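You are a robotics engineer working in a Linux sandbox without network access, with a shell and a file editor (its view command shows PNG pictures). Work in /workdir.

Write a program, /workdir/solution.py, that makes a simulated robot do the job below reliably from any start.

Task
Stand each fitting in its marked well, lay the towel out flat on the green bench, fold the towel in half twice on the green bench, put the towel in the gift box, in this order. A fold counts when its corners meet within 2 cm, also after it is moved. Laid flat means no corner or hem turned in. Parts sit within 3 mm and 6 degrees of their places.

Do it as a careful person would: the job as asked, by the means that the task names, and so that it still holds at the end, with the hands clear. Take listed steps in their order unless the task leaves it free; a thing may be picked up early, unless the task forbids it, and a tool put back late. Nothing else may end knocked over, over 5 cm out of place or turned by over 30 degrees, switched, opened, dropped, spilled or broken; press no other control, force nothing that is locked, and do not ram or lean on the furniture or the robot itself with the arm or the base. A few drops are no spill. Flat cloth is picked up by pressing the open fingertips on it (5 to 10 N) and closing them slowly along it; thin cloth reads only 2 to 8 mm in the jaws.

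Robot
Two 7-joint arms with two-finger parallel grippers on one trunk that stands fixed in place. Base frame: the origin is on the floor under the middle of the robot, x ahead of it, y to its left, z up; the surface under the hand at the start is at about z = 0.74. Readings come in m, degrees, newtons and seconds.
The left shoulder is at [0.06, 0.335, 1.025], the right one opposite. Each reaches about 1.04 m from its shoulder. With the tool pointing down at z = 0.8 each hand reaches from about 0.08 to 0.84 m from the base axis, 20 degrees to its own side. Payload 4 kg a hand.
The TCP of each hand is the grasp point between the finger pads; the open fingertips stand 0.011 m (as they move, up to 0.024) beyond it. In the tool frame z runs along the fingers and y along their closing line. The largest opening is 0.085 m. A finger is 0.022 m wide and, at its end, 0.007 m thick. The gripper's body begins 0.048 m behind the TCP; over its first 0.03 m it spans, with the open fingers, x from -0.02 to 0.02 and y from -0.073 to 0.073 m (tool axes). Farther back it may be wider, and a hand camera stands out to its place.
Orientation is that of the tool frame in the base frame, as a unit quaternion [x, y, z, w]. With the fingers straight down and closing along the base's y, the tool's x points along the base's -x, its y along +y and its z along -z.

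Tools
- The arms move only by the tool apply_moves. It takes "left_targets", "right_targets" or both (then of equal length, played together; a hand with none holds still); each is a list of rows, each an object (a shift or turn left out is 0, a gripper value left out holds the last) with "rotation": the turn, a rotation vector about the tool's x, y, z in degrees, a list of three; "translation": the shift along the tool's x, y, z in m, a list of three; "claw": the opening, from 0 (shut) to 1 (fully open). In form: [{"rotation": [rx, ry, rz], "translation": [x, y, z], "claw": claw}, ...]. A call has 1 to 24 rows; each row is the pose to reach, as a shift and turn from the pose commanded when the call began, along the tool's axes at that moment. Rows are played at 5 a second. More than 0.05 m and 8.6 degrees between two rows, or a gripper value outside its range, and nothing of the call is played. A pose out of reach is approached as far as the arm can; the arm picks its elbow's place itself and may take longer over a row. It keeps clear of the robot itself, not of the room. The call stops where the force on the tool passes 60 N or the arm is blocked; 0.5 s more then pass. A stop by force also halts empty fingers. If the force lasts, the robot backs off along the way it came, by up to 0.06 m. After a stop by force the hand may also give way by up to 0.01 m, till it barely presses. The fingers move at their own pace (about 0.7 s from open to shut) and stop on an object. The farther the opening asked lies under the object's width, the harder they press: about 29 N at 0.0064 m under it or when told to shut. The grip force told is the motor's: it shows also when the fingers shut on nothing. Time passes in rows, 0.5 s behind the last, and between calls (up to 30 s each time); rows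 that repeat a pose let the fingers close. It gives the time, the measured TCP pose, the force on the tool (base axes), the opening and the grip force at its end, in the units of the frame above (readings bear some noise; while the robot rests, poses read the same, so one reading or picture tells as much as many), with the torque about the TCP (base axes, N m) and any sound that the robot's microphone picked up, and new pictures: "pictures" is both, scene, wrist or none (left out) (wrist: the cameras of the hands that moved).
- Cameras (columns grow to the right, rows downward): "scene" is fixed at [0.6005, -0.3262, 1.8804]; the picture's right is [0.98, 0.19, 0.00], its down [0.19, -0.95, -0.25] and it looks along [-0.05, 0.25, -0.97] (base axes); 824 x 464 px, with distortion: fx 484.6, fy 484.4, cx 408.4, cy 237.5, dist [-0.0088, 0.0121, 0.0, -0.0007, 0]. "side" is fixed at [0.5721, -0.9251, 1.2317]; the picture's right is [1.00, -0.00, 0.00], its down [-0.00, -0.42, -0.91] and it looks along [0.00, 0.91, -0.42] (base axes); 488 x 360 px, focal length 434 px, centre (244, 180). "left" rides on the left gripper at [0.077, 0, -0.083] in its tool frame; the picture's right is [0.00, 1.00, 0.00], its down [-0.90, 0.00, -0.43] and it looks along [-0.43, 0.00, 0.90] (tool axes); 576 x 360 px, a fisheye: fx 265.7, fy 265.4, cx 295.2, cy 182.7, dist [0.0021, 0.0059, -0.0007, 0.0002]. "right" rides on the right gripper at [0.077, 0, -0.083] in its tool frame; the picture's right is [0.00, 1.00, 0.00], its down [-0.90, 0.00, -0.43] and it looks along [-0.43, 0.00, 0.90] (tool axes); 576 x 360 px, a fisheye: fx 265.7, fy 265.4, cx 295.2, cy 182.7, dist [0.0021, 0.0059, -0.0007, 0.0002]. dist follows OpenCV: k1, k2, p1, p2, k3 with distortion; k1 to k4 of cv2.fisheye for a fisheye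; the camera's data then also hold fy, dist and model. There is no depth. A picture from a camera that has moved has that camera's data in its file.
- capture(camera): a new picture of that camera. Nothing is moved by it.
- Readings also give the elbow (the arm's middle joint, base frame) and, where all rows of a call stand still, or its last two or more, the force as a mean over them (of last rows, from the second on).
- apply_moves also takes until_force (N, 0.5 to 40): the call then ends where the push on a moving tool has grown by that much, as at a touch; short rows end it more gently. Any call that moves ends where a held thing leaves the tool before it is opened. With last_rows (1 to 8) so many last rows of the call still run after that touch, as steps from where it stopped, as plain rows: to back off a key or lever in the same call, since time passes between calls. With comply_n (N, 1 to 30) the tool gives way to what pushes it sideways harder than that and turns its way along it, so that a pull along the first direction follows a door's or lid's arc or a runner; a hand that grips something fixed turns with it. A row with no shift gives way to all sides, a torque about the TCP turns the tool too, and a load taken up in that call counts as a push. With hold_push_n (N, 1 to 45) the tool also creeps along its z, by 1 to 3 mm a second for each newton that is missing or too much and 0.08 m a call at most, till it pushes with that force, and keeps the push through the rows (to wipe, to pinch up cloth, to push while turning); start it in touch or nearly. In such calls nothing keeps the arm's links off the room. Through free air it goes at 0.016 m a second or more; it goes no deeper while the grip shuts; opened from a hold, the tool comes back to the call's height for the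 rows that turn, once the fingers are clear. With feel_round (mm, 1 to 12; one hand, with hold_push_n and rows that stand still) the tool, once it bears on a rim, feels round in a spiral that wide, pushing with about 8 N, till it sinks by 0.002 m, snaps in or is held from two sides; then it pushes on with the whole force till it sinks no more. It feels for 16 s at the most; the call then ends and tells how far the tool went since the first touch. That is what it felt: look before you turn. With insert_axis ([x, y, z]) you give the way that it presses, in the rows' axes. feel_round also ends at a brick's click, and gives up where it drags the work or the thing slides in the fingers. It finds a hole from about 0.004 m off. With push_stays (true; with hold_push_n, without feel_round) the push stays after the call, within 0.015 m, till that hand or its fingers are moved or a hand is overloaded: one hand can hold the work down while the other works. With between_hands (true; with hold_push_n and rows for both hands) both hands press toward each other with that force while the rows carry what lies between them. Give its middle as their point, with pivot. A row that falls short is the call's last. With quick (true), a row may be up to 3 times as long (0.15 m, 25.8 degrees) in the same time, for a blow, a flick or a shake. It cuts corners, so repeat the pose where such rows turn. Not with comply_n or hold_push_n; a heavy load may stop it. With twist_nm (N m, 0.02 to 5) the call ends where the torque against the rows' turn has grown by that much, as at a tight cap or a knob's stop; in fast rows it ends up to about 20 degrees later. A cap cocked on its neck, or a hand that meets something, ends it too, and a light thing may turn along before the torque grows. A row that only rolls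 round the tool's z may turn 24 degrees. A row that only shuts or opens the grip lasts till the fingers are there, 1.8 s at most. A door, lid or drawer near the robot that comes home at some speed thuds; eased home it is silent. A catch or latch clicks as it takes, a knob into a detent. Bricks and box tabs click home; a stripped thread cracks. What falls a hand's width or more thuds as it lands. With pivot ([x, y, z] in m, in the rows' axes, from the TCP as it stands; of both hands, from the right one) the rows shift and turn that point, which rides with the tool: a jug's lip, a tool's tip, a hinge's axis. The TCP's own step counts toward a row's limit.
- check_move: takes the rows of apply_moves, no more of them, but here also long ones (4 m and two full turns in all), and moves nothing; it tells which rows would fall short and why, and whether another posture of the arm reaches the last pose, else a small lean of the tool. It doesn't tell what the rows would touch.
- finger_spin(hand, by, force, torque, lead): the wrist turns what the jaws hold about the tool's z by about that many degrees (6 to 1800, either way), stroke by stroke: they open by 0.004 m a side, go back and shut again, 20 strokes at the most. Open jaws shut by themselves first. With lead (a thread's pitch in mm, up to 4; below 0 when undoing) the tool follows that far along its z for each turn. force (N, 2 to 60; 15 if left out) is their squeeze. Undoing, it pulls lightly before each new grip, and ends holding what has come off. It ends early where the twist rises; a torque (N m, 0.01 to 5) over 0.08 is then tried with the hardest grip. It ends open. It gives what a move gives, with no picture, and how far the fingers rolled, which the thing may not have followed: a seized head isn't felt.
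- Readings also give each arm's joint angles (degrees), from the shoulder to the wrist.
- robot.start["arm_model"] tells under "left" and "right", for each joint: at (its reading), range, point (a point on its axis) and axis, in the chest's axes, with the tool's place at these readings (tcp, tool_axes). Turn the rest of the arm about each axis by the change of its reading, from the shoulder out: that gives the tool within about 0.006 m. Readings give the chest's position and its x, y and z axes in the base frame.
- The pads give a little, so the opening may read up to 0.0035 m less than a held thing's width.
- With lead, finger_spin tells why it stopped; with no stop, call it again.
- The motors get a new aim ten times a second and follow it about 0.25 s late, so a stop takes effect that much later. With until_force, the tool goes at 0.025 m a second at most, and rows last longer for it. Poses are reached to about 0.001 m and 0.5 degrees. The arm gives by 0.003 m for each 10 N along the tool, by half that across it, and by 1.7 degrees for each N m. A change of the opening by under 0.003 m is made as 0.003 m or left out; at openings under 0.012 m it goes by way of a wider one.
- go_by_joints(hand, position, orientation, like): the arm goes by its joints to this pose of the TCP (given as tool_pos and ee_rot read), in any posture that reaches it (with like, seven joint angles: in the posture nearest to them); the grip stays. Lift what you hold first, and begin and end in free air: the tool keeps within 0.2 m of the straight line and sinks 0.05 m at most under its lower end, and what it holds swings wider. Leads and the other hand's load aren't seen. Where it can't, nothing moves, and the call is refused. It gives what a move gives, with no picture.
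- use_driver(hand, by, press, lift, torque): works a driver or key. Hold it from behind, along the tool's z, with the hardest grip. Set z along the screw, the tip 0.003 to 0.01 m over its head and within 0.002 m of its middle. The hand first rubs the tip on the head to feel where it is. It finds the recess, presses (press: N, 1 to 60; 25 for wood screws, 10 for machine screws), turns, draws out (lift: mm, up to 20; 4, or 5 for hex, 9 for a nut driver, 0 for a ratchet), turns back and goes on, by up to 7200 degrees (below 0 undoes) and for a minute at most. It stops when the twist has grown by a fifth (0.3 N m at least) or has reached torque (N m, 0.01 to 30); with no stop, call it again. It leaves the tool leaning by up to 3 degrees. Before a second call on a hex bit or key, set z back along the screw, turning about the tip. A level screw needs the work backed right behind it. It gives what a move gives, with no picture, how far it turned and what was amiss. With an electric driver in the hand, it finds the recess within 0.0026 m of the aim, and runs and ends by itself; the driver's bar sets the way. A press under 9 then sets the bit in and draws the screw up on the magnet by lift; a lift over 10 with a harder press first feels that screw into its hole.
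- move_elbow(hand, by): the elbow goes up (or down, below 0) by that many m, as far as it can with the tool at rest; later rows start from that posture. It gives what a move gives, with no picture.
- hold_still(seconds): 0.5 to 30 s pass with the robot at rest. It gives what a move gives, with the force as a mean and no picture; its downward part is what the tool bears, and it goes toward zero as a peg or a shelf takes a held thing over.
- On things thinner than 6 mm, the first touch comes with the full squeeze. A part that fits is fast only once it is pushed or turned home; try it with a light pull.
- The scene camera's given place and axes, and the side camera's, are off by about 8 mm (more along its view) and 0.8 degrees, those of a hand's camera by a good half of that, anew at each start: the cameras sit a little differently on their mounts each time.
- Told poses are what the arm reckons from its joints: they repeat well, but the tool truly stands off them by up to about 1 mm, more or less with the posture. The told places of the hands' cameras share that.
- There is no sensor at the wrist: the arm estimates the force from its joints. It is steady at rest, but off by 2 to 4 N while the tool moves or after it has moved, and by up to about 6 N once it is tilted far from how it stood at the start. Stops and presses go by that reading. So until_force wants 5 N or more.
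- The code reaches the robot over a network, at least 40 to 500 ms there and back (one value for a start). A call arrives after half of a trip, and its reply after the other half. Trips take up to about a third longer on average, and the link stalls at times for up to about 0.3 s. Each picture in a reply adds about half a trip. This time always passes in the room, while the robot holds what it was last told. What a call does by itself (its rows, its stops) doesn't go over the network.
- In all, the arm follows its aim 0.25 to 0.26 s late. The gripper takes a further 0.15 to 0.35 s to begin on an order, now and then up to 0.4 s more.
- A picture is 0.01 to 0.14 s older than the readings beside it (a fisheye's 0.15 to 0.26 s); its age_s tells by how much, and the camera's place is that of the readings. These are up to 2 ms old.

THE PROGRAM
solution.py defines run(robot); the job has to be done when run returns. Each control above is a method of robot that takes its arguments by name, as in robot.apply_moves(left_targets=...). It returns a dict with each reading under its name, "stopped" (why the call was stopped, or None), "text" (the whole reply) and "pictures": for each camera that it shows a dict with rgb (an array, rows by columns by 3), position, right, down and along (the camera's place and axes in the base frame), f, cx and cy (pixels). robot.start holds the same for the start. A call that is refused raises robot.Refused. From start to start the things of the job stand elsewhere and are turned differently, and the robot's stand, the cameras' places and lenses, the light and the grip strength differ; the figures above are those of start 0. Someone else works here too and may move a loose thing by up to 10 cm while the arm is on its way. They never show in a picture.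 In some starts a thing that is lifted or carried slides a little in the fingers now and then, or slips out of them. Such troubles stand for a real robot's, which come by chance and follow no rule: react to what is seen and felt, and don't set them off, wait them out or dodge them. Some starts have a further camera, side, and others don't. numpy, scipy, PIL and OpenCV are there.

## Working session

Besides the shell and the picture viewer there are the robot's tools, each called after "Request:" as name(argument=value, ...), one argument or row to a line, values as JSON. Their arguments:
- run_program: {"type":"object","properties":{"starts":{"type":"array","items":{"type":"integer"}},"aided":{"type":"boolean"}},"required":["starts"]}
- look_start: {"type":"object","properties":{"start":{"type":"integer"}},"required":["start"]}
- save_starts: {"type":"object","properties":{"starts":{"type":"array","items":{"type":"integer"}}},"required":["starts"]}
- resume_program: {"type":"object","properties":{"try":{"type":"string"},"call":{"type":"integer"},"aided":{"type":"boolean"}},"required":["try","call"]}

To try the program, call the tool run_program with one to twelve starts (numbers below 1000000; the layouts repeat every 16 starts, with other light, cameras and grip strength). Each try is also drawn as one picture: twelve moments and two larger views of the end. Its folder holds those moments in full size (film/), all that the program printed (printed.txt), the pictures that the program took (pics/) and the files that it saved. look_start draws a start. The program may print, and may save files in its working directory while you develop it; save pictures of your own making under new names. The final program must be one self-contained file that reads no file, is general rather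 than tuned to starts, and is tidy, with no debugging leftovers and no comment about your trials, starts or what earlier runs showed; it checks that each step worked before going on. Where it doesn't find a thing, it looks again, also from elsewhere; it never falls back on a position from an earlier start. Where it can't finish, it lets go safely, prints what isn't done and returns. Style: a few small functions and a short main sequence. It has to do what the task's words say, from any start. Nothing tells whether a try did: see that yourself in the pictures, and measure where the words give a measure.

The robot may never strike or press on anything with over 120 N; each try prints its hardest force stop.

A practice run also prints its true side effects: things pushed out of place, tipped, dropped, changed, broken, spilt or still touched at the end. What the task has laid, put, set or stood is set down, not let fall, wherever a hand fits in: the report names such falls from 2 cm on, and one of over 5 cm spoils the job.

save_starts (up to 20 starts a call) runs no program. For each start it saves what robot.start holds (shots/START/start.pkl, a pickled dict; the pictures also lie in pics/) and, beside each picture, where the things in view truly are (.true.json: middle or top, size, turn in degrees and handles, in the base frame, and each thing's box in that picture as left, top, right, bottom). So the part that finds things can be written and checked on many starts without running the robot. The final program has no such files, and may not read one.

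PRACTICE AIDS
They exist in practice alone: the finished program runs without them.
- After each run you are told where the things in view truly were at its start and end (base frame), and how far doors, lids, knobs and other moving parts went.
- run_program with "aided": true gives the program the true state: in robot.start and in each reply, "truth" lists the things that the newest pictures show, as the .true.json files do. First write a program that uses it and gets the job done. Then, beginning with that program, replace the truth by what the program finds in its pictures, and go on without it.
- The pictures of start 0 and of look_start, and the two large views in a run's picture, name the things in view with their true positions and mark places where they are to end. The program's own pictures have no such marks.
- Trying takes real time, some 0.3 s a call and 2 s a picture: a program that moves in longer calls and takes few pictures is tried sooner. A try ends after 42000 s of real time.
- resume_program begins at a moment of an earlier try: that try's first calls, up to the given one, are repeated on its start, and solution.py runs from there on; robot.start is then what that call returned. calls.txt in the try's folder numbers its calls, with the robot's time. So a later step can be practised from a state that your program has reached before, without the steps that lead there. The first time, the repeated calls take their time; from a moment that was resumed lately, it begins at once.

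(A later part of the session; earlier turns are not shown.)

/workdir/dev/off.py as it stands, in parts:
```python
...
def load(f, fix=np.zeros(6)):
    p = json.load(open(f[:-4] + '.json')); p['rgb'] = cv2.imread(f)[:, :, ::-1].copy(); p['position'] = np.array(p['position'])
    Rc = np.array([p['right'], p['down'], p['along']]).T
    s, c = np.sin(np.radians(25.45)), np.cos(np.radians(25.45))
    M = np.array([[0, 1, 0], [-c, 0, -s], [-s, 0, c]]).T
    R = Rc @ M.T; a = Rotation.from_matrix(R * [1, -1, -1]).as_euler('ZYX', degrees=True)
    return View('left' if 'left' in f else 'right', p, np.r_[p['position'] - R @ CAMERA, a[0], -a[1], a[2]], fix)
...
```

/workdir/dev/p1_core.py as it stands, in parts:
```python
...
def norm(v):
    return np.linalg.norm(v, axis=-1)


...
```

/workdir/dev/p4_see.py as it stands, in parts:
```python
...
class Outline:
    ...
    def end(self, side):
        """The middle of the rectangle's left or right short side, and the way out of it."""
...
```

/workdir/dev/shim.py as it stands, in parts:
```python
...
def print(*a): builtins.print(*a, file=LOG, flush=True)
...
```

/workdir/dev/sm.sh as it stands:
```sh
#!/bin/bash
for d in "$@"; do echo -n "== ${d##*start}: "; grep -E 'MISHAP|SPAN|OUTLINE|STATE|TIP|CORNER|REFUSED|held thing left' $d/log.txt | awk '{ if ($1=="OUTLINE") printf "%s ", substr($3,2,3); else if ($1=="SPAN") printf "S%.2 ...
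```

Request:
run_program(
  starts=[16,17,18,19,20,21,22,23,24,27,30,31],
  aided=true,
)

```text
start 16: the program ran to its end; ended at 1027 s after 565 calls; force stops 0; side effects: none; picture: runs/015_start16/film.png
truly, at the start (base frame, m): bath plug middle [0.707, 0.07, 0.757], turned -26.0 degrees; drain strainer middle [0.691, -0.107, 0.758], turned 112.0 degrees; suction hook middle [0.777, -0.276, 0.759], turned -121.0 degrees; suction hook middle [0.761, -0.069, 0.759], turned 162.0 degrees; towel middle [0.485, 0.258, 0.765], its own corners [[0.466, 0.373, 0.743], [0.498, 0.294, 0.743], [0.605, 0.2, 0.746], [0.473, 0.363, 0.761]], 20% lying open; green bench top [0.585, 0.07, 0.74], turned -90.0 degrees; gift box top [0.445, -0.108, 0.744], turned -90.0 degrees; gift box middle [0.445, -0.145, 0.757], turned -90.0 degrees
truly, at the end (base frame, m): bath plug middle [0.349, -0.243, 0.761], turned 54.0 degrees; drain strainer middle [0.409, -0.242, 0.762], turned 138.0 degrees; suction hook middle [0.527, -0.237, 0.763], turned -114.0 degrees; suction hook middle [0.468, -0.24, 0.763], turned 155.0 degrees; towel middle [0.421, -0.112, 0.756], its own corners [[0.329, -0.187, 0.753], [0.328, -0.184, 0.747], [0.352, -0.184, 0.767], [0.331, -0.185, 0.759]], 26% lying open; green bench top [0.585, 0.07, 0.74], turned -90.0 degrees; gift box top [0.438, -0.11, 0.744], turned -88.0 degrees; gift box middle [0.439, -0.147, 0.757], turned -88.0 degrees

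start 17: the program ran to its end; ended at 651 s after 377 calls; force stops 0; side effects: none; picture: runs/015_start17/film.png
truly, at the start (base frame, m): bath plug middle [0.747, -0.232, 0.757], turned 98.0 degrees; drain strainer middle [0.648, -0.079, 0.758], turned -112.0 degrees; suction hook middle [0.728, -0.123, 0.759], turned 32.0 degrees; suction hook middle [0.71, -0.322, 0.759], turned -139.0 degrees; towel middle [0.406, 0.135, 0.771], its own corners [[0.311, 0.205, 0.753], [0.41, 0.173, 0.743], [0.518, 0.165, 0.743], [0.346, 0.204, 0.762]], 19% lying open; green bench top [0.535, 0.02, 0.74], turned -90.0 degrees; gift box top [0.395, -0.158, 0.744], turned -90.0 degrees; gift box middle [0.395, -0.195, 0.757], turned -90.0 degrees
truly, at the end (base frame, m): bath plug middle [0.302, -0.288, 0.761], turned -170.0 degrees; drain strainer middle [0.363, -0.288, 0.762], turned -66.0 degrees; suction hook middle [0.48, -0.289, 0.763], turned 19.0 degrees; suction hook middle [0.422, -0.288, 0.763], turned -163.0 degrees; towel middle [0.371, -0.156, 0.757], its own corners [[0.276, -0.216, 0.761], [0.298, -0.219, 0.771], [0.277, -0.206, 0.747], [0.275, -0.217, 0.751]], 26% lying open; green bench top [0.535, 0.02, 0.74], turned -90.0 degrees; gift box top [0.395, -0.158, 0.744], turned -90.0 degrees; gift box middle [0.395, -0.195, 0.757], turned -90.0 degrees

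start 18: the program ran to its end; ended at 764 s after 330 calls; force stops 0; side effects: none; picture: runs/015_start18/film.png
truly, at the start (base frame, m): bath plug middle [0.523, -0.317, 0.757], turned 5.0 degrees; drain strainer middle [0.533, -0.138, 0.758], turned -120.0 degrees; suction hook middle [0.539, -0.009, 0.759], turned 90.0 degrees; suction hook middle [0.602, -0.302, 0.759], turned 143.0 degrees; towel middle [0.356, 0.125, 0.768], its own corners [[0.334, 0.23, 0.743], [0.366, 0.154, 0.743], [0.461, 0.036, 0.743], [0.37, 0.212, 0.75]], 19% lying open; green bench top [0.485, 0.02, 0.74], turned -90.0 degrees; gift box top [0.345, -0.158, 0.744], turned -90.0 degrees; gift box middle [0.345, -0.195, 0.757], turned -90.0 degrees
truly, at the end (base frame, m): bath plug middle [0.251, -0.289, 0.761], turned 135.0 degrees; drain strainer middle [0.312, -0.289, 0.762], turned -33.0 degrees; suction hook middle [0.371, -0.289, 0.763], turned 124.0 degrees; suction hook middle [0.429, -0.289, 0.763], turned 116.0 degrees; towel middle [0.324, -0.155, 0.757], its own corners [[0.226, -0.208, 0.758], [0.251, -0.222, 0.77], [0.228, -0.203, 0.747], [0.225, -0.21, 0.751]], 26% lying open; green bench top [0.485, 0.02, 0.74], turned -90.0 degrees; gift box top [0.345, -0.158, 0.744], turned -90.0 degrees; gift box middle [0.345, -0.195, 0.757], turned -90.0 degrees

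start 19: the program ran to its end; ended at 873 s after 446 calls; force stops 0; side effects: none; picture: runs/015_start19/film.png
truly, at the start (base frame, m): bath plug middle [0.545, -0.244, 0.757], turned 0.0 degrees; drain strainer middle [0.576, -0.017, 0.758], turned 106.0 degrees; suction hook middle [0.574, -0.153, 0.759], turned -145.0 degrees; suction hook middle [0.704, -0.162, 0.759], turned -70.0 degrees; towel middle [0.426, 0.246, 0.772], its own corners [[0.333, 0.313, 0.748], [0.438, 0.29, 0.743], [0.534, 0.272, 0.743], [0.37, 0.323, 0.761]], 19% lying open; green bench top [0.485, 0.07, 0.74], turned -90.0 degrees; gift box top [0.345, -0.108, 0.744], turned -90.0 degrees; gift box middle [0.345, -0.145, 0.757], turned -90.0 degrees
truly, at the end (base frame, m): bath plug middle [0.252, -0.239, 0.761], turned 106.0 degrees; drain strainer middle [0.312, -0.239, 0.762], turned 118.0 degrees; suction hook middle [0.371, -0.239, 0.763], turned -87.0 degrees; suction hook middle [0.429, -0.24, 0.763], turned 64.0 degrees; towel middle [0.352, -0.107, 0.756], its own corners [[0.262, -0.161, 0.763], [0.249, -0.175, 0.755], [0.249, -0.158, 0.751], [0.272, -0.174, 0.747]], 27% lying open; green bench top [0.485, 0.07, 0.74], turned -90.0 degrees; gift box top [0.345, -0.108, 0.744], turned -90.0 degrees; gift box middle [0.345, -0.145, 0.757], turned -90.0 degrees; banded plush roll middle [0.535, -0.65, 0.767], turned 0.0 degrees

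start 20: the program ran to its end; ended at 949 s after 415 calls; force stops 0; side effects: none; picture: runs/015_start20/film.png
truly, at the start (base frame, m): bath plug middle [0.692, 0.077, 0.757], turned -51.0 degrees; drain strainer middle [0.64, -0.077, 0.758], turned -99.0 degrees; suction hook middle [0.7, -0.19, 0.759], turned -103.0 degrees; suction hook middle [0.645, -0.291, 0.759], turned -110.0 degrees; towel middle [0.442, 0.174, 0.768], its own corners [[0.346, 0.248, 0.753], [0.447, 0.217, 0.743], [0.552, 0.208, 0.743], [0.385, 0.253, 0.761]], 19% lying open; green bench top [0.585, 0.02, 0.74], turned -90.0 degrees; gift box top [0.445, -0.158, 0.744], turned -90.0 degrees; gift box middle [0.445, -0.195, 0.757], turned -90.0 degrees
truly, at the end (base frame, m): bath plug middle [0.352, -0.289, 0.761], turned -14.0 degrees; drain strainer middle [0.412, -0.289, 0.762], turned -86.0 degrees; suction hook middle [0.53, -0.29, 0.763], turned -110.0 degrees; suction hook middle [0.471, -0.289, 0.763], turned -109.0 degrees; towel middle [0.445, 0.177, 0.744], its own corners [[0.3, 0.358, 0.745], [0.528, 0.343, 0.743], [0.585, -0.013, 0.743], [0.32, -0.028, 0.745]], 98% lying open; green bench top [0.585, 0.02, 0.74], turned -90.0 degrees; gift box top [0.445, -0.158, 0.744], turned -90.0 degrees; gift box middle [0.445, -0.195, 0.757], turned -90.0 degrees
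FAILED the towel isn't flat

start 21: the program ran to its end; ended at 1010 s after 456 calls; force stops 0; side effects: none; picture: runs/015_start21/film.png
truly, at the start (base frame, m): bath plug middle [0.57, -0.117, 0.757], turned 45.0 degrees; drain strainer middle [0.643, -0.359, 0.758], turned -65.0 degrees; suction hook middle [0.676, -0.072, 0.759], turned -123.0 degrees; suction hook middle [0.585, -0.293, 0.759], turned 91.0 degrees; towel middle [0.423, 0.105, 0.763], its own corners [[0.371, 0.215, 0.755], [0.429, 0.147, 0.745], [0.566, 0.056, 0.748], [0.399, 0.171, 0.783]], 24% lying open; green bench top [0.485, 0.02, 0.74], turned -90.0 degrees; gift box top [0.345, -0.158, 0.744], turned -90.0 degrees; gift box middle [0.345, -0.195, 0.757], turned -90.0 degrees
truly, at the end (base frame, m): bath plug middle [0.253, -0.291, 0.761], turned 127.0 degrees; drain strainer middle [0.312, -0.291, 0.762], turned 37.0 degrees; suction hook middle [0.372, -0.29, 0.763], turned -82.0 degrees; suction hook middle [0.43, -0.29, 0.763], turned 62.0 degrees; towel middle [0.53, 0.167, 0.746], its own corners [[0.606, -0.058, 0.763], [0.387, 0.057, 0.743], [0.578, 0.399, 0.743], [0.414, 0.282, 0.743]], 58% lying open; green bench top [0.485, 0.02, 0.74], turned -90.0 degrees; gift box top [0.345, -0.159, 0.744], turned -90.0 degrees; gift box middle [0.345, -0.196, 0.757], turned -90.0 degrees
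FAILED the towel isn't flat

start 22: the program ran to its end; ended at 796 s after 399 calls; force stops 0; side effects: none; picture: runs/015_start22/film.png
truly, at the start (base frame, m): bath plug middle [0.736, -0.154, 0.757], turned -97.0 degrees; drain strainer middle [0.752, 0.04, 0.758], turned -19.0 degrees; suction hook middle [0.667, -0.018, 0.759], turned 104.0 degrees; suction hook middle [0.688, -0.304, 0.759], turned -154.0 degrees; towel middle [0.525, 0.088, 0.765], its own corners [[0.482, 0.19, 0.743], [0.532, 0.121, 0.743], [0.656, 0.034, 0.743], [0.497, 0.191, 0.76]], 20% lying open; green bench top [0.635, 0.02, 0.74], turned -90.0 degrees; gift box top [0.495, -0.158, 0.744], turned -90.0 degrees
truly, at the end (base frame, m): bath plug middle [0.402, -0.29, 0.761], turned -170.0 degrees; drain strainer middle [0.462, -0.289, 0.762], turned -41.0 degrees; suction hook middle [0.581, -0.29, 0.763], turned 82.0 degrees; suction hook middle [0.522, -0.29, 0.763], turned -152.0 degrees; towel middle [0.47, -0.153, 0.756], its own corners [[0.376, -0.215, 0.756], [0.394, -0.216, 0.769], [0.376, -0.207, 0.747], [0.378, -0.22, 0.749]], 27% lying open; green bench top [0.635, 0.02, 0.74], turned -90.0 degrees; gift box top [0.495, -0.158, 0.744], turned -90.0 degrees; gift box middle [0.495, -0.195, 0.757], turned -90.0 degrees

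start 23: the program ran to its end; ended at 29 s after 13 calls; force stops 0; side effects: none; picture: runs/015_start23/film.png
truly, at the start (base frame, m): bath plug middle [0.589, 0.092, 0.757], turned 49.0 degrees; drain strainer middle [0.712, -0.037, 0.758], turned -49.0 degrees; suction hook middle [0.669, 0.057, 0.759], turned 3.0 degrees; suction hook middle [0.709, -0.173, 0.759], turned 51.0 degrees; towel middle [0.505, 0.227, 0.766], its own corners [[0.466, 0.329, 0.752], [0.51, 0.259, 0.745], [0.649, 0.183, 0.75], [0.473, 0.296, 0.779]], 22% lying open; green bench top [0.635, 0.12, 0.74], turned -90.0 degrees; gift box top [0.495, -0.058, 0.744], turned -90.0 degrees; gift box middle [0.495, -0.095, 0.757], turned -90.0 degrees
truly, at the end (base frame, m): bath plug middle [0.589, 0.092, 0.757], turned 49.0 degrees; drain strainer middle [0.712, -0.037, 0.758], turned -49.0 degrees; suction hook middle [0.669, 0.057, 0.759], turned 3.0 degrees; suction hook middle [0.709, -0.173, 0.759], turned 51.0 degrees; towel middle [0.505, 0.227, 0.766], its own corners [[0.466, 0.329, 0.752], [0.51, 0.259, 0.745], [0.649, 0.183, 0.75], [0.473, 0.296, 0.779]], 22% lying open; green bench top [0.635, 0.12, 0.74], turned -90.0 degrees; gift box top [0.495, -0.058, 0.744], turned -90.0 degrees; gift box middle [0.495, -0.095, 0.757], turned -90.0 degrees
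FAILED the gift box isn't found

start 24: the program ran to its end; ended at 878 s after 450 calls; force stops 0; side effects: none; picture: runs/015_start24/film.png
truly, at the start (base frame, m): bath plug middle [0.648, 0.031, 0.757], turned -93.0 degrees; drain strainer middle [0.557, -0.078, 0.758], turned -97.0 degrees; suction hook middle [0.65, -0.161, 0.759], turned 119.0 degrees; suction hook middle [0.652, -0.375, 0.759], turned -91.0 degrees; towel middle [0.391, 0.192, 0.764], its own corners [[0.339, 0.301, 0.752], [0.401, 0.225, 0.743], [0.519, 0.104, 0.751], [0.382, 0.27, 0.767]], 22% lying open; green bench top [0.485, 0.02, 0.74], turned -90.0 degrees; gift box top [0.345, -0.158, 0.744], turned -90.0 degrees; gift box middle [0.345, -0.195, 0.757], turned -90.0 degrees
truly, at the end (base frame, m): bath plug middle [0.251, -0.288, 0.761], turned -20.0 degrees; drain strainer middle [0.311, -0.288, 0.762], turned -19.0 degrees; suction hook middle [0.372, -0.288, 0.763], turned 171.0 degrees; suction hook middle [0.43, -0.289, 0.763], turned -102.0 degrees; towel middle [0.315, -0.16, 0.758], its own corners [[0.226, -0.219, 0.747], [0.226, -0.221, 0.752], [0.226, -0.212, 0.76], [0.25, -0.206, 0.801]], 26% lying open; green bench top [0.485, 0.02, 0.74], turned -90.0 degrees; gift box top [0.345, -0.158, 0.744], turned -90.0 degrees; gift box middle [0.345, -0.195, 0.757], turned -90.0 degrees

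start 27: the program ran to its end; ended at 627 s after 310 calls; force stops 0; side effects: none; picture: runs/015_start27/film.png
truly, at the start (base frame, m): bath plug middle [0.516, 0.043, 0.757], turned -132.0 degrees; drain strainer middle [0.625, 0.013, 0.758], turned -92.0 degrees; suction hook middle [0.688, -0.246, 0.759], turned -13.0 degrees; suction hook middle [0.734, -0.105, 0.759], turned 48.0 degrees; towel middle [0.401, 0.25, 0.764], its own corners [[0.345, 0.358, 0.758], [0.413, 0.284, 0.744], [0.527, 0.159, 0.752], [0.394, 0.315, 0.772]], 23% lying open; green bench top [0.535, 0.07, 0.74], turned -90.0 degrees; gift box top [0.395, -0.108, 0.744], turned -90.0 degrees; gift box middle [0.395, -0.145, 0.757], turned -90.0 degrees
truly, at the end (base frame, m): bath plug middle [0.302, -0.24, 0.761], turned -60.0 degrees; drain strainer middle [0.362, -0.239, 0.762], turned -45.0 degrees; suction hook middle [0.422, -0.239, 0.763], turned -37.0 degrees; suction hook middle [0.48, -0.239, 0.763], turned 42.0 degrees; towel middle [0.369, -0.108, 0.756], its own corners [[0.276, -0.161, 0.763], [0.294, -0.174, 0.772], [0.276, -0.162, 0.747], [0.276, -0.164, 0.752]], 25% lying open; green bench top [0.535, 0.07, 0.74], turned -90.0 degrees; gift box top [0.395, -0.108, 0.744], turned -90.0 degrees; gift box middle [0.395, -0.145, 0.757], turned -90.0 degrees

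start 30: the program ran to its end; ended at 941 s after 484 calls; force stops 0; side effects: none; picture: runs/015_start30/film.png
truly, at the start (base frame, m): bath plug middle [0.636, -0.016, 0.757], turned -62.0 degrees; drain strainer middle [0.807, -0.262, 0.758], turned 7.0 degrees; suction hook middle [0.719, -0.023, 0.759], turned 145.0 degrees; suction hook middle [0.685, -0.107, 0.759], turned 148.0 degrees; towel middle [0.527, 0.107, 0.766], its own corners [[0.449, 0.195, 0.754], [0.541, 0.142, 0.743], [0.653, 0.102, 0.743], [0.497, 0.196, 0.756]], 20% lying open; green bench top [0.635, 0.02, 0.74], turned -90.0 degrees; gift box top [0.495, -0.158, 0.744], turned -90.0 degrees; gift box middle [0.495, -0.195, 0.757], turned -90.0 degrees
truly, at the end (base frame, m): bath plug middle [0.402, -0.288, 0.761], turned -143.0 degrees; drain strainer middle [0.462, -0.289, 0.762], turned 8.0 degrees; suction hook middle [0.58, -0.289, 0.763], turned 125.0 degrees; suction hook middle [0.521, -0.288, 0.763], turned 134.0 degrees; towel middle [0.49, -0.156, 0.756], its own corners [[0.394, -0.216, 0.747], [0.391, -0.22, 0.753], [0.394, -0.219, 0.759], [0.412, -0.217, 0.766]], 26% lying open; green bench top [0.635, 0.02, 0.74], turned -90.0 degrees; gift box top [0.495, -0.158, 0.744], turned -90.0 degrees; gift box middle [0.495, -0.195, 0.757], turned -90.0 degrees

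start 31: the program ran to its end; ended at 941 s after 498 calls; force stops 0; side effects: none; picture: runs/015_start31/film.png
truly, at the start (base frame, m): bath plug middle [0.584, -0.041, 0.757], turned -67.0 degrees; drain strainer middle [0.621, 0.132, 0.758], turned 148.0 degrees; suction hook middle [0.472, 0.042, 0.759], turned 46.0 degrees; suction hook middle [0.599, -0.18, 0.759], turned 157.0 degrees; towel middle [0.464, 0.247, 0.765], its own corners [[0.439, 0.353, 0.743], [0.474, 0.279, 0.743], [0.581, 0.171, 0.743], [0.465, 0.353, 0.743]], 21% lying open; green bench top [0.535, 0.07, 0.74], turned -90.0 degrees; gift box top [0.395, -0.108, 0.744], turned -90.0 degrees; gift box middle [0.395, -0.145, 0.757], turned -90.0 degrees
truly, at the end (base frame, m): bath plug middle [0.302, -0.239, 0.761], turned 15.0 degrees; drain strainer middle [0.362, -0.238, 0.762], turned -174.0 degrees; suction hook middle [0.48, -0.238, 0.763], turned 18.0 degrees; suction hook middle [0.423, -0.239, 0.763], turned 126.0 degrees; towel middle [0.57, 0.256, 0.746], its own corners [[0.589, 0.013, 0.748], [0.438, 0.157, 0.744], [0.651, 0.493, 0.743], [0.443, 0.362, 0.761]], 59% lying open; green bench top [0.535, 0.07, 0.74], turned -90.0 degrees; gift box top [0.395, -0.108, 0.744], turned -90.0 degrees; gift box middle [0.395, -0.145, 0.757], turned -90.0 degrees
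FAILED the towel isn't flat
```

```bash
cd /workdir/runs; ../dev/sm.sh 015_start*; python3 /tmp/g1.py 015_start* | cut -c1-230; cat 015_start23/log.txt | cut -c1-160
```

```text
== 16: T [that isn't the plug] <fit 159> .19 T S0.26 S0.22 S0.24 S0.27 .31 T S0.28 S0.35 .55 C C .82 C T .83 C T .83 C C .89 C C .98 <flat 487> .50 <fold1 512> .25 <fold2 531> .26 
== 17: [the strainer didn't get into its well] <fit 116> .18 T S0.19 S0.22 S0.36 S0.38 .46 C T .90 C C .98 <flat 299> .50 <fold1 324> .26 <fold2 343> .27 
== 18: T [that isn't the plug] [that isn't the plug] <fit 108> .19 T S0.22 S0.41 .59 C T .82 C C .97 <flat 252> .50 <fold1 277> .26 <fold2 296> .27 
== 19: {slip 57 stand_fitting<stand_fittings} [the strainer didn't get into its well] {slip 108 stand_fitting<stand_fittings} [the hook didn't get into its well] <fit 156> .18 T S0.21 S0.24 S0.42 .54 T S0.31 S0.34 S0.38 .57 C T {slip 344 pinch<pinch_tip} .96 <flat 369> .50 <fold1 394> .27 <fold2 413> .28 
== 20: <fit 96> .19 T S0.17 S0.30 S0.36 .37 T S0.35 S0.38 .47 T C .85 T C .83 T C .85 C C .92 C C .97 
== 21: <fit 93> .22 T S0.45 .45 T S0.40 S0.38 .56 C T .58 T S0.31 S0.43 .31 T S0.41 .42 T {slip 341 pinch<pinch_tip} C [the pinch took no cloth] .42 T S0.43 .51 T {slip 398 pinch<pinch_tip} S0.39 S0.38 .56 
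== 22: {slip 34 pick_fitting<stand_fitting} {slip 43 pick_fitting<stand_fitting} [the plug didn't get into its well] [that isn't the plug] {slip 81 pick_fitting<stand_fitting} [the hook didn't get into its well] <fit 180> .19 T S0.28 S0.41 .36 T S0.43 .58 C C .98 <flat 319> .51 <fold1 345> .26 <fold2 364> .26 
== 23: 
== 24: {slip 32 pick_fitting<stand_fitting} {slip 41 pick_fitting<stand_fitting} {slip 103 pick_fitting<stand_fitting} <fit 122> .21 T S0.44 .42 C C .58 T S0.43 .38 T S0.43 .36 T {slip 272 pinch<pinch_tip} S0.43 .40 T S0.43 .54 C C {slip 355 carry<lay} [the towel left a hand] .97 <flat 372> {slip 386 carry<lay} [the towel left a hand] .50 <fold1 397> .25 <fold2 416> .26 
== 27: [that isn't the plug] [that isn't the plug] <fit 103> .22 T S0.44 .53 T S0.44 .58 C C .90 C C [the pinch took no cloth] .94 <flat 232> .49 <fold1 257> .26 <fold2 276> .26 
== 30: [that isn't the plug] [that isn't the plug] [the hook wasn't picked up] <fit 110> .20 T S0.15 S0.29 S0.39 .40 T S0.33 [the hanging corner wasn't caught] .27 T S0.31 S0.36 .57 C C .90 C C .96 <flat 407> .50 <fold1 432> .25 <fold2 451> .26 
== 31: [that isn't the plug] [that isn't the plug] <fit 108> .19 T S0.23 S0.40 S0.34 S0.37 .51 C T .72 T S0.42 .58 T C .65 T {slip 326 pinch<pinch_tip} [the hanging corner wasn't caught] .17 T S0.25 S0.39 S0.39 .49 T S0.43 .57 
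015_start16  f1 lat   6   6 len  -4   1 | fold2 lat   6   1  -4 len  -4   0 -18 z19 max 19 | laid lat   4   2   0 len   0  -3 -23 z23 max 23 | end lat   3   1   0 len  -1  -3 -24 z23 max 24 True
015_start17  f1 lat  13   3 len  -4   4 | fold2 lat  12   9   8 len  -3  -4 -23 z22 max 24 | laid lat  12  11  14 len   4   0 -23 z27 max 27 | end lat  11  10  13 len   2   1 -21 z27 max 25 True
015_start18  f1 lat   8  -8 len -10  11 | fold2 lat   8  -1  10 len -10  -8 -35 z24 max 36 | laid lat   7   5  18 len   5   4 -24 z25 max 31 | end lat   7   5  19 len   3   2 -23 z26 max 30 True
015_start19  f1 lat -13  24 len  14 -10 | fold2 lat -13   1 -20 len  14  11   1 z17 max 23 | laid lat -16   1 -13 len  23  23  10 z19 max 28 | end lat -16   1 -13 len  23  23  10 z19 max 28 True
015_start20 ['fit']
015_start21 ['fit']
015_start22  f1 lat -11   9 len   9   6 | fold2 lat -12  -4  -9 len   9   9 -11 z21 max 21 | laid lat -12  -4  -4 len   3   4 -16 z24 max 21 | end lat -13  -5  -4 len   2   2 -16 z25 max 20 True
015_start23 []
015_start24  f1 lat  -7  23 len   6  23 | fold2 lat  -7  -9 -17 len   6   9 -16 z32 max 26 | laid lat  -2  -8  -8 len   0   0 -23 z31 max 24 | end lat  -2  -9 -15 len   0   0 -24 z57 max 28 True
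015_start27  f1 lat   6  -5 len  -6   5 | fold2 lat   6  -2   5 len  -6 -10 -28 z24 max 28 | laid lat   1  -1  12 len   3  -1 -23 z28 max 28 | end lat   2  -1  12 len   0   0 -18 z28 max 22 True
015_start30  f1 lat   5   8 len  -0  -3 | fold2 lat   6   4   0 len   0  -3 -15 z17 max 16 | laid lat   4   3   1 len   3   0 -18 z22 max 21 | end lat   4   3   1 len   3   0 -18 z22 max 21 True
015_start31 ['fit']
1 2s(5) survey L 0.5285 0.2922 1.0055 h-135 t6 r0 w85.1 F-1,-2,1 R 0.4517 -0.1534 1.0518 h131 t7 r0 w85.1 F-1,-1,-0  
      T [[.466 .329 .752] [.51 .259 .745] [.649 .183 .75] [.473 .296 .779]] 0.22 0.812
2 4s(2) survey L 0.5259 0.2932 1.0059 h-134 t6 r1 w85.1 F-1,-0,1 R 0.4522 -0.1503 1.0524 h125 t8 r-2 w85.1 F-1,-1,-1  
3 5s(3) look<survey L 0.5260 0.2932 1.0058 h-134 t6 r1 w85.1 F-1,-0,1  PIC
4 6s(4) look<survey R 0.4521 -0.1502 1.0524 h125 t8 r-2 w85.1 F-1,-1,-1  PIC
5 11s(9) travel<look_at R 0.3976 -0.0154 1.0169 h43 t35 r0 w85.1 F-1,-2,-2  
6 12s(4) look<look_at R 0.3978 -0.0157 1.0170 h44 t35 r0 w85.1 F-1,-2,-2  PIC
score 0.38
7 15s(6) travel<look_at R 0.4980 0.0931 1.0173 h85 t35 r0 w85.1 F-2,-2,-0  
8 18s(6) go_by_joints<set_posture R 0.4975 0.0930 1.0178 h85 t35 r0 w85.1 F1,-1,-1  
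9 19s(4) look<look_at R 0.4977 0.0928 1.0174 h85 t35 r0 w85.1 F1,-1,-1  PIC
score 0.38
10 23s(6) travel<look_at R 0.6437 0.0613 1.0328 h34 t25 r-0 w85.1 F0,-1,-4  
11 24s(3) look<look_at R 0.6438 0.0611 1.0323 h34 t25 r0 w85.1 F0,-1,-1  PIC
score 0.38
12 27s(6) travel<look_at R 0.3975 -0.0150 1.0180 h43 t35 r-0 w85.1 F0,-2,-2  
13 28s(3) look<look_at R 0.3976 -0.0149 1.0180 h43 t35 r-0 w85.1 F1,-2,-2  PIC
score 0.38
FAILED the gift box isn't found
```

```bash
cd /workdir/runs; for s in 16 17 18 19 22 24 27 30; do echo "== $s"; awk '/STATE fold2/{f=1} f{print}' 015_start$s/log.txt | grep 'square_up\|BOX\|LAID\|^      T' | grep -v travel | sed 's/ 0\./ ./g; s/-0\./-./g' | cut -c1-125 | grep -A8 "LAID\|BOX" | grep -A7 LAID;  grep BOX 015_start$s/log.txt | tail -2; done; head -5 015_start23/calls.txt; python3 - <<'E'
import pickle
for s in (23,22):
    L=pickle.load(open(f'/workdir/runs/015_start{s}/log.pkl','rb'))
    for n,r in L[:2]: print(s,n,r['left_joint angles'],r['right_joint angles'],r['chest position'],r['stopped'])
E
```

```text
== 16
LAID
554 1012s(10) square_up<box_towel R .5398 -.1095 .7714 h3 t0 r-0 w60.5 F0,-1,2  
      T [[.338 -.183 .753] [.338 -.179 .747] [.362 -.18 .767] [.341 -.181 .759]] .26 .776
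555 1016s(37) square_up<box_towel R .5124 -.1115 .7708 h3 t0 r0 w60.5 F-0,-1,1  
      T [[.329 -.187 .753] [.328 -.184 .747] [.352 -.184 .767] [.331 -.185 .759]] .24 .785
556 1017s(10) lift<square_up R .5127 -.1112 .8611 h3 t0 r0 w60.5 F-2,-1,-0  
BOX [ .4367 -.1475  2.9596] [ .4378 -.1484  2.9596]
BOX [ 0.4378 -0.1484  2.9596] [ 0.4446 -0.145  -0.0404]
BOX [ 0.4367 -0.1475  2.9596] [ 0.4378 -0.1484  2.9596]
== 17
LAID
366 637s(13) square_up<box_towel R .4975 -.1612 .7719 h0 t-0 r0 w60.0 F1,0,3  
      T [[.289 -.215 .761] [.313 -.218 .77] [.289 -.204 .747] [.285 -.216 .751]] .27 .786
367 641s(32) square_up<box_towel R .4706 -.1613 .7710 h-0 t-0 r0 w60.0 F-1,1,1  
      T [[.276 -.216 .761] [.298 -.219 .771] [.277 -.206 .747] [.275 -.218 .751]] .25 .785
368 642s(7) lift<square_up R .4708 -.1608 .8603 h-0 t0 r0 w60.0 F0,-0,1  
      T [[.276 -.216 .761] [.298 -.219 .771] [.277 -.206 .747] [.275 -.217 .751]] .26 .785
BOX [ .3952 -.1958  .1394] [ .3942 -.1948  .1394]
BOX [ 0.3952 -0.1958  0.1394] [ 0.3942 -0.1948  0.1394]
BOX [ 0.3952 -0.1958  0.1394] [ 0.3942 -0.1948  0.1394]
== 18
LAID
319 742s(12) square_up<box_towel R .4494 -.1606 .7735 h0 t0 r0 w60.5 F1,-1,6  
      T [[.247 -.212 .759] [.276 -.225 .769] [.251 -.207 .747] [.246 -.214 .751]] .25 .79
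320 746s(48) square_up<box_towel R .4194 -.1608 .7699 h-0 t-1 r-0 w60.5 F-3,-2,6  
      T [[.226 -.208 .758] [.251 -.222 .77] [.228 -.203 .747] [.225 -.21 .751]] .25 .791
321 748s(16) lift<square_up R .4202 -.1604 .8589 h-1 t-0 r-0 w60.1 F1,-2,0  
BOX [ .344  -.197  -.1521] [ .345  -.194  -.1521]
BOX [ 0.344  -0.197  -0.1521] [ 0.345  -0.194  -0.1521]
BOX [ 0.344  -0.197  -0.1521] [ 0.345  -0.194  -0.1521]
== 19
LAID
436 859s(22) square_up<box_towel R .4487 -.1123 .7759 h0 t0 r-0 w60.4 F1,-1,4 !10 (right hand): the force on the tool changed
437 860s(9) lift<square_up R .4475 -.1130 .8647 h0 t0 r-0 w60.4 F0,-0,0  
BOX [ .3434 -.1464  .0091] [ .3444 -.1454  .0091]
BOX [ 0.3454 -0.1464  0.0091] [ 0.3444 -0.1454  0.0091]
BOX [ 0.3434 -0.1464  0.0091] [ 0.3444 -0.1454  0.0091]
== 22
LAID
388 778s(10) square_up<box_towel R .5991 -.1611 .7739 h0 t0 r0 w60.1 F0,2,4  
      T [[.397 -.216 .756] [.419 -.217 .768] [.398 -.208 .747] [.401 -.221 .749]] .26 .79
389 782s(30) square_up<box_towel R .5703 -.1618 .7698 h0 t-0 r-0 w60.1 F-4,-1,4  
      T [[.376 -.215 .756] [.394 -.216 .769] [.376 -.207 .747] [.378 -.22 .749]] .26 .788
390 784s(7) lift<square_up R .5699 -.1620 .8594 h0 t-0 r-0 w60.1 F-0,-1,0  
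BOX [ .4955 -.1965  .2713] [ .4945 -.1955  .2713]
BOX [ 0.4955 -0.1965  0.2713] [ 0.4945 -0.1955  0.2713]
BOX [ 0.4955 -0.1965  0.2713] [ 0.4945 -0.1955  0.2713]
== 24
LAID
439 861s(9) square_up<box_towel R .4482 -.1621 .7706 h-0 t-0 r0 w60.8 F1,3,1  
      T [[.236 -.219 .747] [.236 -.221 .752] [.236 -.213 .76] [.26 -.214 .775]] .26 .781
440 865s(33) square_up<box_towel R .4211 -.1623 .7716 h-0 t0 r-0 w60.8 F0,2,-1  
      T [[.226 -.219 .747] [.226 -.221 .752] [.226 -.212 .76] [.25 -.206 .801]] .25 .801
441 867s(7) lift<square_up R .4218 -.1616 .8615 h-0 t0 r-0 w60.8 F1,1,-0  
BOX [ .3437 -.1964 -.0891] [ .3447 -.1954 -.0891]
BOX [ 0.3437 -0.1964 -0.0891] [ 0.3447 -0.1954 -0.0891]
BOX [ 0.3437 -0.1964 -0.0891] [ 0.3447 -0.1954 -0.0891]
== 27
LAID
299 610s(26) square_up<box_towel R .4980 -.1096 .7719 h-0 t0 r0 w60.0 F1,-0,4  
      T [[.294 -.163 .762] [.319 -.177 .772] [.293 -.164 .747] [.29 -.165 .753]] .26 .784
300 614s(86) square_up<box_towel R .4711 -.1113 .7710 h0 t-0 r-0 w60.0 F2,1,3  
      T [[.276 -.161 .763] [.294 -.174 .772] [.276 -.162 .747] [.276 -.164 .752]] .25 .783
301 616s(19) lift<square_up R .4718 -.1117 .8611 h0 t-0 r-0 w60.0 F0,-1,1  
BOX [ .3957 -.1477  .2077] [ .3947 -.1447  .2077]
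BOX [ 0.3957 -0.1457  0.2077] [ 0.3947 -0.1447  0.2077]
BOX [ 0.3957 -0.1477  0.2077] [ 0.3947 -0.1447  0.2077]
== 30
LAID
474 927s(19) square_up<box_towel R .5996 -.1614 .7769 h-0 t0 r-0 w60.4 F0,1,-1 !10 (right hand): the force on the tool change
475 929s(12) lift<square_up R .5990 -.1621 .8662 h-0 t0 r-0 w60.4 F1,2,-2  
BOX [ .4947 -.1958 -.1452] [ .4957 -.1948 -.1452]
BOX [ 0.4947 -0.1958 -0.1452] [ 0.4957 -0.1948 -0.1452]
BOX [ 0.4947 -0.1958 -0.1452] [ 0.4957 -0.1948 -0.1452]
1 2.3 s apply_moves
2 3.6 s apply_moves
3 4.7 s apply_moves
4 6.2 s apply_moves
5 10.6 s apply_moves
23 1 [40.7, 63.9, 109.5, 81.0, -64.9, 117.3, -175.4] [0.5, 21.1, -27.8, 82.3, 3.0, 80.6, 103.9] [0.0001, 0.0001, 1.0248] None
23 2 [40.8, 63.7, 109.5, 81.9, -64.8, 117.1, -175.1] [-0.3, 19.4, -27.0, 84.6, 0.7, 77.4, 99.6] [0.0001, 0.0001, 1.0248] None
22 1 [-5.9, 21.2, -19.6, 81.5, -4.6, 77.5, 85.4] [32.2, 51.0, 118.4, 97.3, -44.8, 117.5, -175.4] [0.0, -0.0002, 1.0248] None
22 2 [-6.5, 19.0, -18.6, 84.5, -6.4, 73.9, 80.9] [32.8, 50.9, 119.5, 98.7, -44.7, 117.3, -175.8] [0.0, -0.0002, 1.0248] None
```

Request:
save_starts(
  starts=[23],
)

```text
shots/23: start.pkl, pics/000_scene.true.json, pics/000_right.true.json, pics/000_left.true.json, pics/000_side.true.json
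```

```bash
cd /workdir; python3 - <<'E'
import pickle,numpy as np,glob
for s in list(range(16))+[23]:
    S=pickle.load(open(f'shots/{s}/start.pkl','rb')); print(s,S['left_joint angles'],S['right_joint angles'],np.round(S['left_tool_pos'],2),np.round(S['right_tool_pos'],2))
print(S['arm_model']['left']['range'])
for d in sorted(glob.glob('runs/015*')):
    L=pickle.load(open(d+'/log.pkl','rb')); n,r=L[0]; print(d,r['clock'],r['left_joint angles'],r['right_joint angles'])
E
head -12 runs/015_start22/log.txt | cut -c1-150; head -5 runs/015_start16/log.txt | cut -c1-150
```

```text
0 [-0.8, 16.4, -33.7, 86.2, 9.0, 80.2, 146.7] [-10.5, 18.0, -47.1, 85.2, 13.2, 82.4, 143.1] [0.43 0.16 1.07] [ 0.43 -0.17  1.08]
1 [7.3, 23.1, -33.4, 83.5, 12.8, 77.5, 138.7] [-36.9, 38.0, -80.3, 89.4, 37.6, 84.5, 134.9] [0.45 0.11 1.04] [ 0.47 -0.26  1.02]
2 [8.8, 20.1, -28.1, 83.0, 9.5, 79.3, 142.8] [-27.1, 31.7, -67.0, 81.3, 29.1, 85.6, 141.2] [0.44 0.12 1.05] [ 0.49 -0.24  1.06]
3 [-0.2, 18.5, -35.6, 86.7, 10.8, 78.3, 143.8] [-28.5, 29.9, -65.2, 82.4, 27.0, 84.6, 143.7] [0.43 0.15 1.05] [ 0.49 -0.25  1.06]
4 [-4.9, 16.9, -38.9, 86.4, 10.6, 80.5, 145.4] [-30.8, 21.9, -71.8, 89.8, 20.9, 83.5, 137.9] [0.43 0.17 1.07] [ 0.41 -0.2   1.07]
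5 [-8.5, 31.7, -48.1, 75.6, 23.2, 82.7, 141.9] [-25.5, 31.6, -61.3, 87.3, 28.1, 77.7, 141.8] [0.52 0.17 1.04] [ 0.49 -0.24  1.01]
6 [-9.7, 25.8, -36.2, 86.5, 15.6, 72.8, 151.6] [-30.6, 34.3, -60.2, 82.3, 29.8, 80.4, 149.8] [0.5  0.22 1.  ] [ 0.52 -0.29  1.02]
7 [-26.5, 32.5, -45.4, 82.8, 23.3, 74.4, 159.4] [-7.2, 30.3, -44.7, 75.2, 21.0, 82.7, 143.9] [0.54 0.32 0.99] [ 0.52 -0.17  1.04]
8 [-1.5, 31.5, -38.9, 75.2, 19.5, 79.9, 143.4] [-26.0, 31.8, -63.2, 85.5, 28.6, 80.1, 141.4] [0.52 0.15 1.02] [ 0.49 -0.23  1.03]
9 [7.4, 21.4, -31.1, 83.7, 11.1, 78.0, 140.8] [-26.0, 30.4, -57.7, 91.1, 26.5, 73.4, 144.1] [0.44 0.12 1.04] [ 0.48 -0.25  0.99]
10 [-38.2, 30.0, -69.8, 91.8, 28.6, 78.4, 144.9] [-8.0, 31.9, -47.3, 76.3, 23.1, 81.6, 141.8] [0.46 0.28 1.02] [ 0.52 -0.17  1.03]
11 [-2.7, 11.5, -28.7, 89.1, 5.6, 80.7, 153.5] [-10.4, 30.6, -48.6, 76.2, 22.6, 83.0, 143.2] [0.42 0.2  1.08] [ 0.51 -0.18  1.04]
12 [5.9, 32.5, -29.5, 76.2, 15.9, 75.3, 144.5] [-38.9, 32.8, -79.1, 84.6, 32.3, 88.7, 141.1] [0.53 0.13 0.99] [ 0.47 -0.28  1.07]
13 [-4.8, 24.2, -31.3, 79.6, 12.5, 79.6, 153.4] [-17.2, 31.4, -54.0, 83.2, 25.5, 78.3, 142.2] [0.5  0.21 1.04] [ 0.5  -0.21  1.02]
14 [-2.0, 18.1, -36.8, 87.7, 11.0, 77.9, 144.2] [-37.1, 35.6, -79.4, 86.7, 35.0, 86.4, 137.6] [0.43 0.16 1.05] [ 0.47 -0.27  1.05]
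15 [-25.4, 25.9, -40.5, 92.9, 17.9, 67.8, 160.9] [-16.5, 30.8, -51.3, 84.9, 24.4, 75.9, 143.2] [0.49 0.31 0.98] [ 0.5  -0.21  1.01]
23 [32.6, 32.2, 51.2, 85.0, -25.5, 75.0, -159.2] [-0.7, 20.1, -38.0, 86.9, 12.5, 77.4, 141.6] [0.54 0.32 0.98] [ 0.44 -0.14  1.04]
[[-175.0, 175.0], [-126.0, 126.0], [-175.0, 175.0], [2.0, 145.0], [-175.0, 175.0], [-117.0, 117.0], [-175.0, 175.0]]
runs/015_start16 5.6 [12.9, 2.6, -2.6, 103.8, 0.9, 50.5, -2.0] [1.7, 4.8, -20.9, 102.1, 6.1, 50.6, -11.3]
runs/015_start17 5.5 [4.6, 3.1, -11.8, 103.7, 2.1, 50.3, -3.4] [-15.2, 6.3, -38.6, 101.3, 9.1, 51.2, -12.8]
runs/015_start18 5.7 [9.6, 4.0, -6.4, 103.3, 1.6, 49.5, -3.1] [-21.3, 6.9, -45.6, 102.0, 11.2, 50.5, -15.0]
runs/015_start19 5.6 [6.8, 3.3, -7.7, 103.9, 0.8, 49.7, -0.8] [1.2, 5.7, -21.2, 101.8, 6.5, 50.0, -11.4]
runs/015_start20 5.8 [11.5, 3.5, -3.6, 104.4, 0.9, 48.7, -1.8] [-15.5, 6.6, -39.1, 101.1, 9.6, 51.3, -13.4]
runs/015_start21 5.8 [3.1, 2.9, -12.7, 103.8, 1.7, 50.3, -2.8] [-21.5, 7.3, -45.2, 102.2, 10.9, 50.0, -14.0]
runs/015_start22 4.4 [-5.9, 21.2, -19.6, 81.5, -4.6, 77.5, 85.4] [32.2, 51.0, 118.4, 97.3, -44.8, 117.5, -175.4]
runs/015_start23 2.3 [40.7, 63.9, 109.5, 81.0, -64.9, 117.3, -175.4] [0.5, 21.1, -27.8, 82.3, 3.0, 80.6, 103.9]
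runs/015_start24 5.5 [5.0, 3.1, -9.8, 103.7, 1.1, 49.8, -1.3] [-8.3, 6.1, -31.3, 101.1, 7.9, 51.0, -12.1]
runs/015_start27 5.5 [-19.1, 4.9, -34.9, 103.5, 4.4, 49.5, -3.8] [3.8, 5.7, -19.0, 101.8, 7.0, 50.1, -12.1]
runs/015_start30 5.5 [4.9, 2.8, -10.7, 104.0, 1.2, 50.1, -2.2] [-6.2, 6.1, -29.2, 102.1, 8.1, 50.1, -12.3]
runs/015_start31 5.5 [-8.8, 4.2, -23.4, 103.5, 2.6, 49.7, -1.7] [13.2, 4.6, -9.3, 102.3, 5.1, 50.2, -11.1]
1 4s(9) survey L 0.4987 0.2099 1.0525 h-97 t12 r-0 w85.1 F0,-0,1 R 0.3823 -0.4079 1.0670 h102 t11 r-0 w85.1 F2,-2,0  
      T [[.482 .19 .743] [.532 .121 .743] [.656 .034 .743] [.497 .191 .76]] 0.2 0.802
2 5s(2) survey L 0.4986 0.2105 1.0545 h-90 t13 r1 w85.1 F0,-0,-1 R 0.3777 -0.4061 1.0661 h101 t11 r-1 w85.1 F-0,-2,-0  
3 6s(4) look<survey L 0.4986 0.2104 1.0545 h-91 t13 r1 w85.1 F0,-0,-1  PIC
4 7s(5) look<survey R 0.3777 -0.4062 1.0661 h101 t11 r-1 w85.1 F-0,-2,-0  PIC
5 23s(32) go_by_joints<set_posture R 0.3776 -0.4057 1.0660 h100 t11 r-0 w85.1 F-1,-1,1  
6 27s(7) go_by_joints<set_posture R 0.3994 -0.3199 1.0485 h58 t18 r-0 w85.1 F-2,-3,-0  
7 32s(8) go_by_joints<set_posture R 0.4212 -0.2331 1.0317 h15 t25 r0 w85.1 F-2,-2,1  
8 32s(3) look<look_at R 0.4213 -0.2334 1.0318 h15 t25 r0 w85.1 F-2,-1,1  PIC
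score 0.83
9 34s(3) travel<park R 0.4151 -0.3600 1.0733 h-0 t10 r-0 w85.1 F0,0,-0  
10 39s(7) travel<look_at L 0.4299 -0.2791 0.8430 h-10 t35 r0 w85.1 F1,1,-2  
1 6s(10) survey L 0.4863 0.2138 1.0717 h-14 t23 r0 w85.1 F-1,2,0 R 0.4854 -0.1801 1.0704 h14 t23 r0 w85.1 F-1,1,-1  
      T [[.466 .373 .743] [.498 .294 .743] [.605 .2 .746] [.473 .363 .761]] 0.2 0.806
2 7s(3) survey L 0.4911 0.2196 1.0705 h0 t25 r-0 w85.1 F1,2,-1 R 0.4908 -0.1794 1.0708 h0 t25 r-0 w85.1 F-0,0,1  
3 7s(3) look<survey L 0.4909 0.2200 1.0706 h-0 t25 r0 w85.1 F1,2,-1  PIC
4 8s(3) look<survey R 0.4907 -0.1794 1.0711 h0 t25 r0 w85.1 F-2,-1,1  PIC
```

```bash
cd /workdir/runs; cat > /tmp/g3.py <<'E'
import sys,re,numpy as np,os
np.set_printoptions(precision=0,suppress=True,linewidth=200)
def T(l): return np.array([float(x) for x in re.findall(r'-?\d*\.\d+|-?\d+\.',l.split(']]')[0])]).reshape(4,3)
for d in sys.argv[1:]:
    L=open(d+'/log.txt').read().splitlines()
    i=[k for k,l in enumerate(L) if l.startswith('STATE flat')]; j=[k for k,l in enumerate(L) if l.startswith('STATE fold1')]
    if not j: continue
    def at(k): return T([l for l in L[:k+1] if l.startswith('      T')][-1])
    def after(k):
        while L[k+1].startswith('      T'): k+=1
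        return at(k)
    flat=at(i[0]); end=at(j[0]); S=list(range(i[0],j[0]))
    hang=after([k for k in S if 'carry<lay' in L[k]][0])
    print(d,'flat edges',*['%.0f'%(np.linalg.norm(flat[k,:2]-flat[k-1,:2])*1e3) for k in range(4)],'z',(flat[:,2]*1e3-743),'diag %.0f %.0f'%tuple(np.linalg.norm(flat[k,:2]-flat[k+2,:2])*1e3 for k in (0,1)))
    for h,idx in (('L',np.argsort(flat[:,1])[2:]),('R',np.argsort(flat[:,1])[:2])):
        near,far=idx[np.argsort(flat[idx,0])]; ks=[k for k in S if 'pinch<fold_lengthwise '+h in L[k]]
        P=lambda k:np.array([float(x) for x in L[k].split(' '+h+' ')[1].split()[:2]]); H=float(L[ks[0]].split(' '+h+' ')[1].split()[3][1:]); a=np.array([np.cos(np.radians(H+90)),np.sin(np.radians(H+90))])
        b=at(ks[1]); c=after(ks[-2]); e=after(ks[-1])
        f=lambda t,k:((t[far,:2]+t[near,:2]-2*P(k))@a)*1e3
        print('   ',h,'aim %4.0f closed %4.0f lifted %4.0f hang %4.0f final %4.0f'%(f(b,ks[1]),f(c,ks[-2]),f(e,ks[-1]),(hang[near,2]-hang[far,2])*1e3,(end[far,0]-end[near,0])*1e3),'moves %.0f %.0f'%((c[near,:2]-b[near,:2])@a*1e3,(c[far,:2]-b[far,:2])@a*1e3),[L[k].split()[-2] if 'w' in L[k].split()[-2] else '' for k in ks[-2:]],L[ks[-2]].split()[1],len(ks))
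E
python3 /tmp/g3.py 015_start* 011_start*
```

```text
015_start16 flat edges 393 263 392 274 z [7. 0. 0. 0.] diag 475 477
    L aim  -15 closed  -10 lifted   -6 hang   -1 final    6 moves 19 -14 ['w4.4', 'w3.9'] 908s(95) 4
    R aim  -10 closed    4 lifted    2 hang    0 final    6 moves 25 -11 ['w3.9', 'w3.7'] 921s(48) 4
015_start17 flat edges 389 277 396 266 z [0. 2. 3. 2.] diag 473 482
    L aim  -11 closed   -5 lifted   -7 hang  -11 final    3 moves 26 -18 ['w6.7', 'w6.5'] 532s(114) 4
    R aim  -12 closed   -3 lifted   -3 hang    0 final   13 moves 22 -13 ['w5.3', 'w5.3'] 549s(85) 4
015_start18 flat edges 385 270 396 264 z [0. 3. 4. 2.] diag 472 474
    L aim  -15 closed  -15 lifted  -13 hang  -23 final   -8 moves 28 -26 ['w4.4', 'w4.4'] 608s(125) 4
    R aim  -13 closed    5 lifted    5 hang    0 final    8 moves 26 -10 ['w4.4', 'w4.4'] 622s(42) 4
015_start19 flat edges 362 276 395 270 z [0. 2. 0. 0.] diag 464 469
    L aim  -16 closed  -11 lifted  -23 hang    5 final   24 moves 19 -15 ['w4.3', 'w4.0'] 738s(76) 4
    R aim  -13 closed  -15 lifted  -15 hang  -15 final  -13 moves 28 -29 ['w5.9', 'w4.3'] 758s(54) 4
015_start22 flat edges 395 268 385 269 z [5. 0. 2. 0.] diag 474 473
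    L aim  -16 closed  -19 lifted  -21 hang  -20 final    9 moves 15 -15 ['w5.9', 'w3.3'] 666s(100) 4
    R aim  -18 closed   -8 lifted   -6 hang   -3 final   11 moves 22 -14 ['w2.6', 'w2.6'] 679s(40) 4
015_start24 flat edges 375 270 398 274 z [ 0.  0.  0. 11.] diag 474 471
    L aim   -8 closed   -0 lifted    0 hang  -24 final   23 moves 28 -17 ['w4.4', 'w4.4'] 749s(23) 4
    R aim  -12 closed  -10 lifted   -7 hang   -1 final    7 moves 16 -15 ['w4.8', 'w4.4'] 766s(67) 4
015_start27 flat edges 381 274 375 270 z [0. 1. 0. 0.] diag 470 461
    L aim  -12 closed  -15 lifted  -14 hang  -18 final   -5 moves 24 -26 ['w4.4', 'w4.4'] 493s(14) 4
    R aim  -17 closed  -14 lifted  -12 hang   -3 final    6 moves 18 -17 ['w4.7', 'w4.4'] 510s(58) 4
015_start30 flat edges 396 265 383 265 z [0. 1. 0. 0.] diag 472 471
    L aim  -12 closed   -5 lifted   -2 hang    0 final    8 moves 19 -12 ['w6.9', 'w5.9'] 806s(58) 4
    R aim  -20 closed   -3 lifted   -5 hang   -4 final    5 moves 25 -8 ['w5.6', 'w5.3'] 824s(82) 4
011_start0 flat edges 397 267 395 264 z [1. 0. 0. 0.] diag 478 476
    L aim  -14 closed   -2 lifted    1 hang    0 final   10 moves 23 -9 ['w4.0', 'w4.0'] 729s(49) 4
    R aim  -19 closed  -11 lifted  -12 hang  -15 final  -11 moves 27 -18 ['w6.0', 'w4.0'] 748s(169) 4
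011_start10 flat edges 394 276 388 274 z [0. 5. 0. 0.] diag 478 478
    L aim  -11 closed   -2 lifted   -4 hang   -2 final    6 moves 22 -14 ['w5.3', 'w5.3'] 1001s(103) 4
    R aim  -10 closed   -8 lifted   -7 hang   -1 final    3 moves 22 -19 ['w4.4', 'w3.9'] 1019s(100) 4
011_start12 flat edges 387 265 393 276 z [ 0. 15.  0.  1.] diag 477 472
    L aim   -9 closed   -7 lifted   -7 hang  -16 final   -3 moves 24 -22 ['w4.2', 'w4.2'] 486s(41) 4
    R aim   -8 closed   -7 lifted   -5 hang   -6 final    6 moves 19 -19 ['w4.6', 'w4.6'] 500s(46) 4
011_start13 flat edges 395 264 389 275 z [1. 3. 0. 1.] diag 476 476
    L aim    2 closed    8 lifted   10 hang   -2 final    9 moves 24 -16 ['w4.1', 'w4.1'] 884s(25) 4
    R aim  -20 closed  -14 lifted   -7 hang  -10 final    8 moves 19 -16 ['w3.2', 'w2.7'] 898s(28) 4
011_start2 flat edges 393 276 358 263 z [0. 2. 0. 0.] diag 443 480
    L aim   -8 closed   -6 lifted   -3 hang    1 final    6 moves 19 -17 ['w6.4', 'w6.0'] 493s(41) 4
    R aim   -2 closed   -4 lifted   -4 hang    1 final   13 moves 18 -19 ['w4.8', 'w4.4'] 505s(30) 4
```

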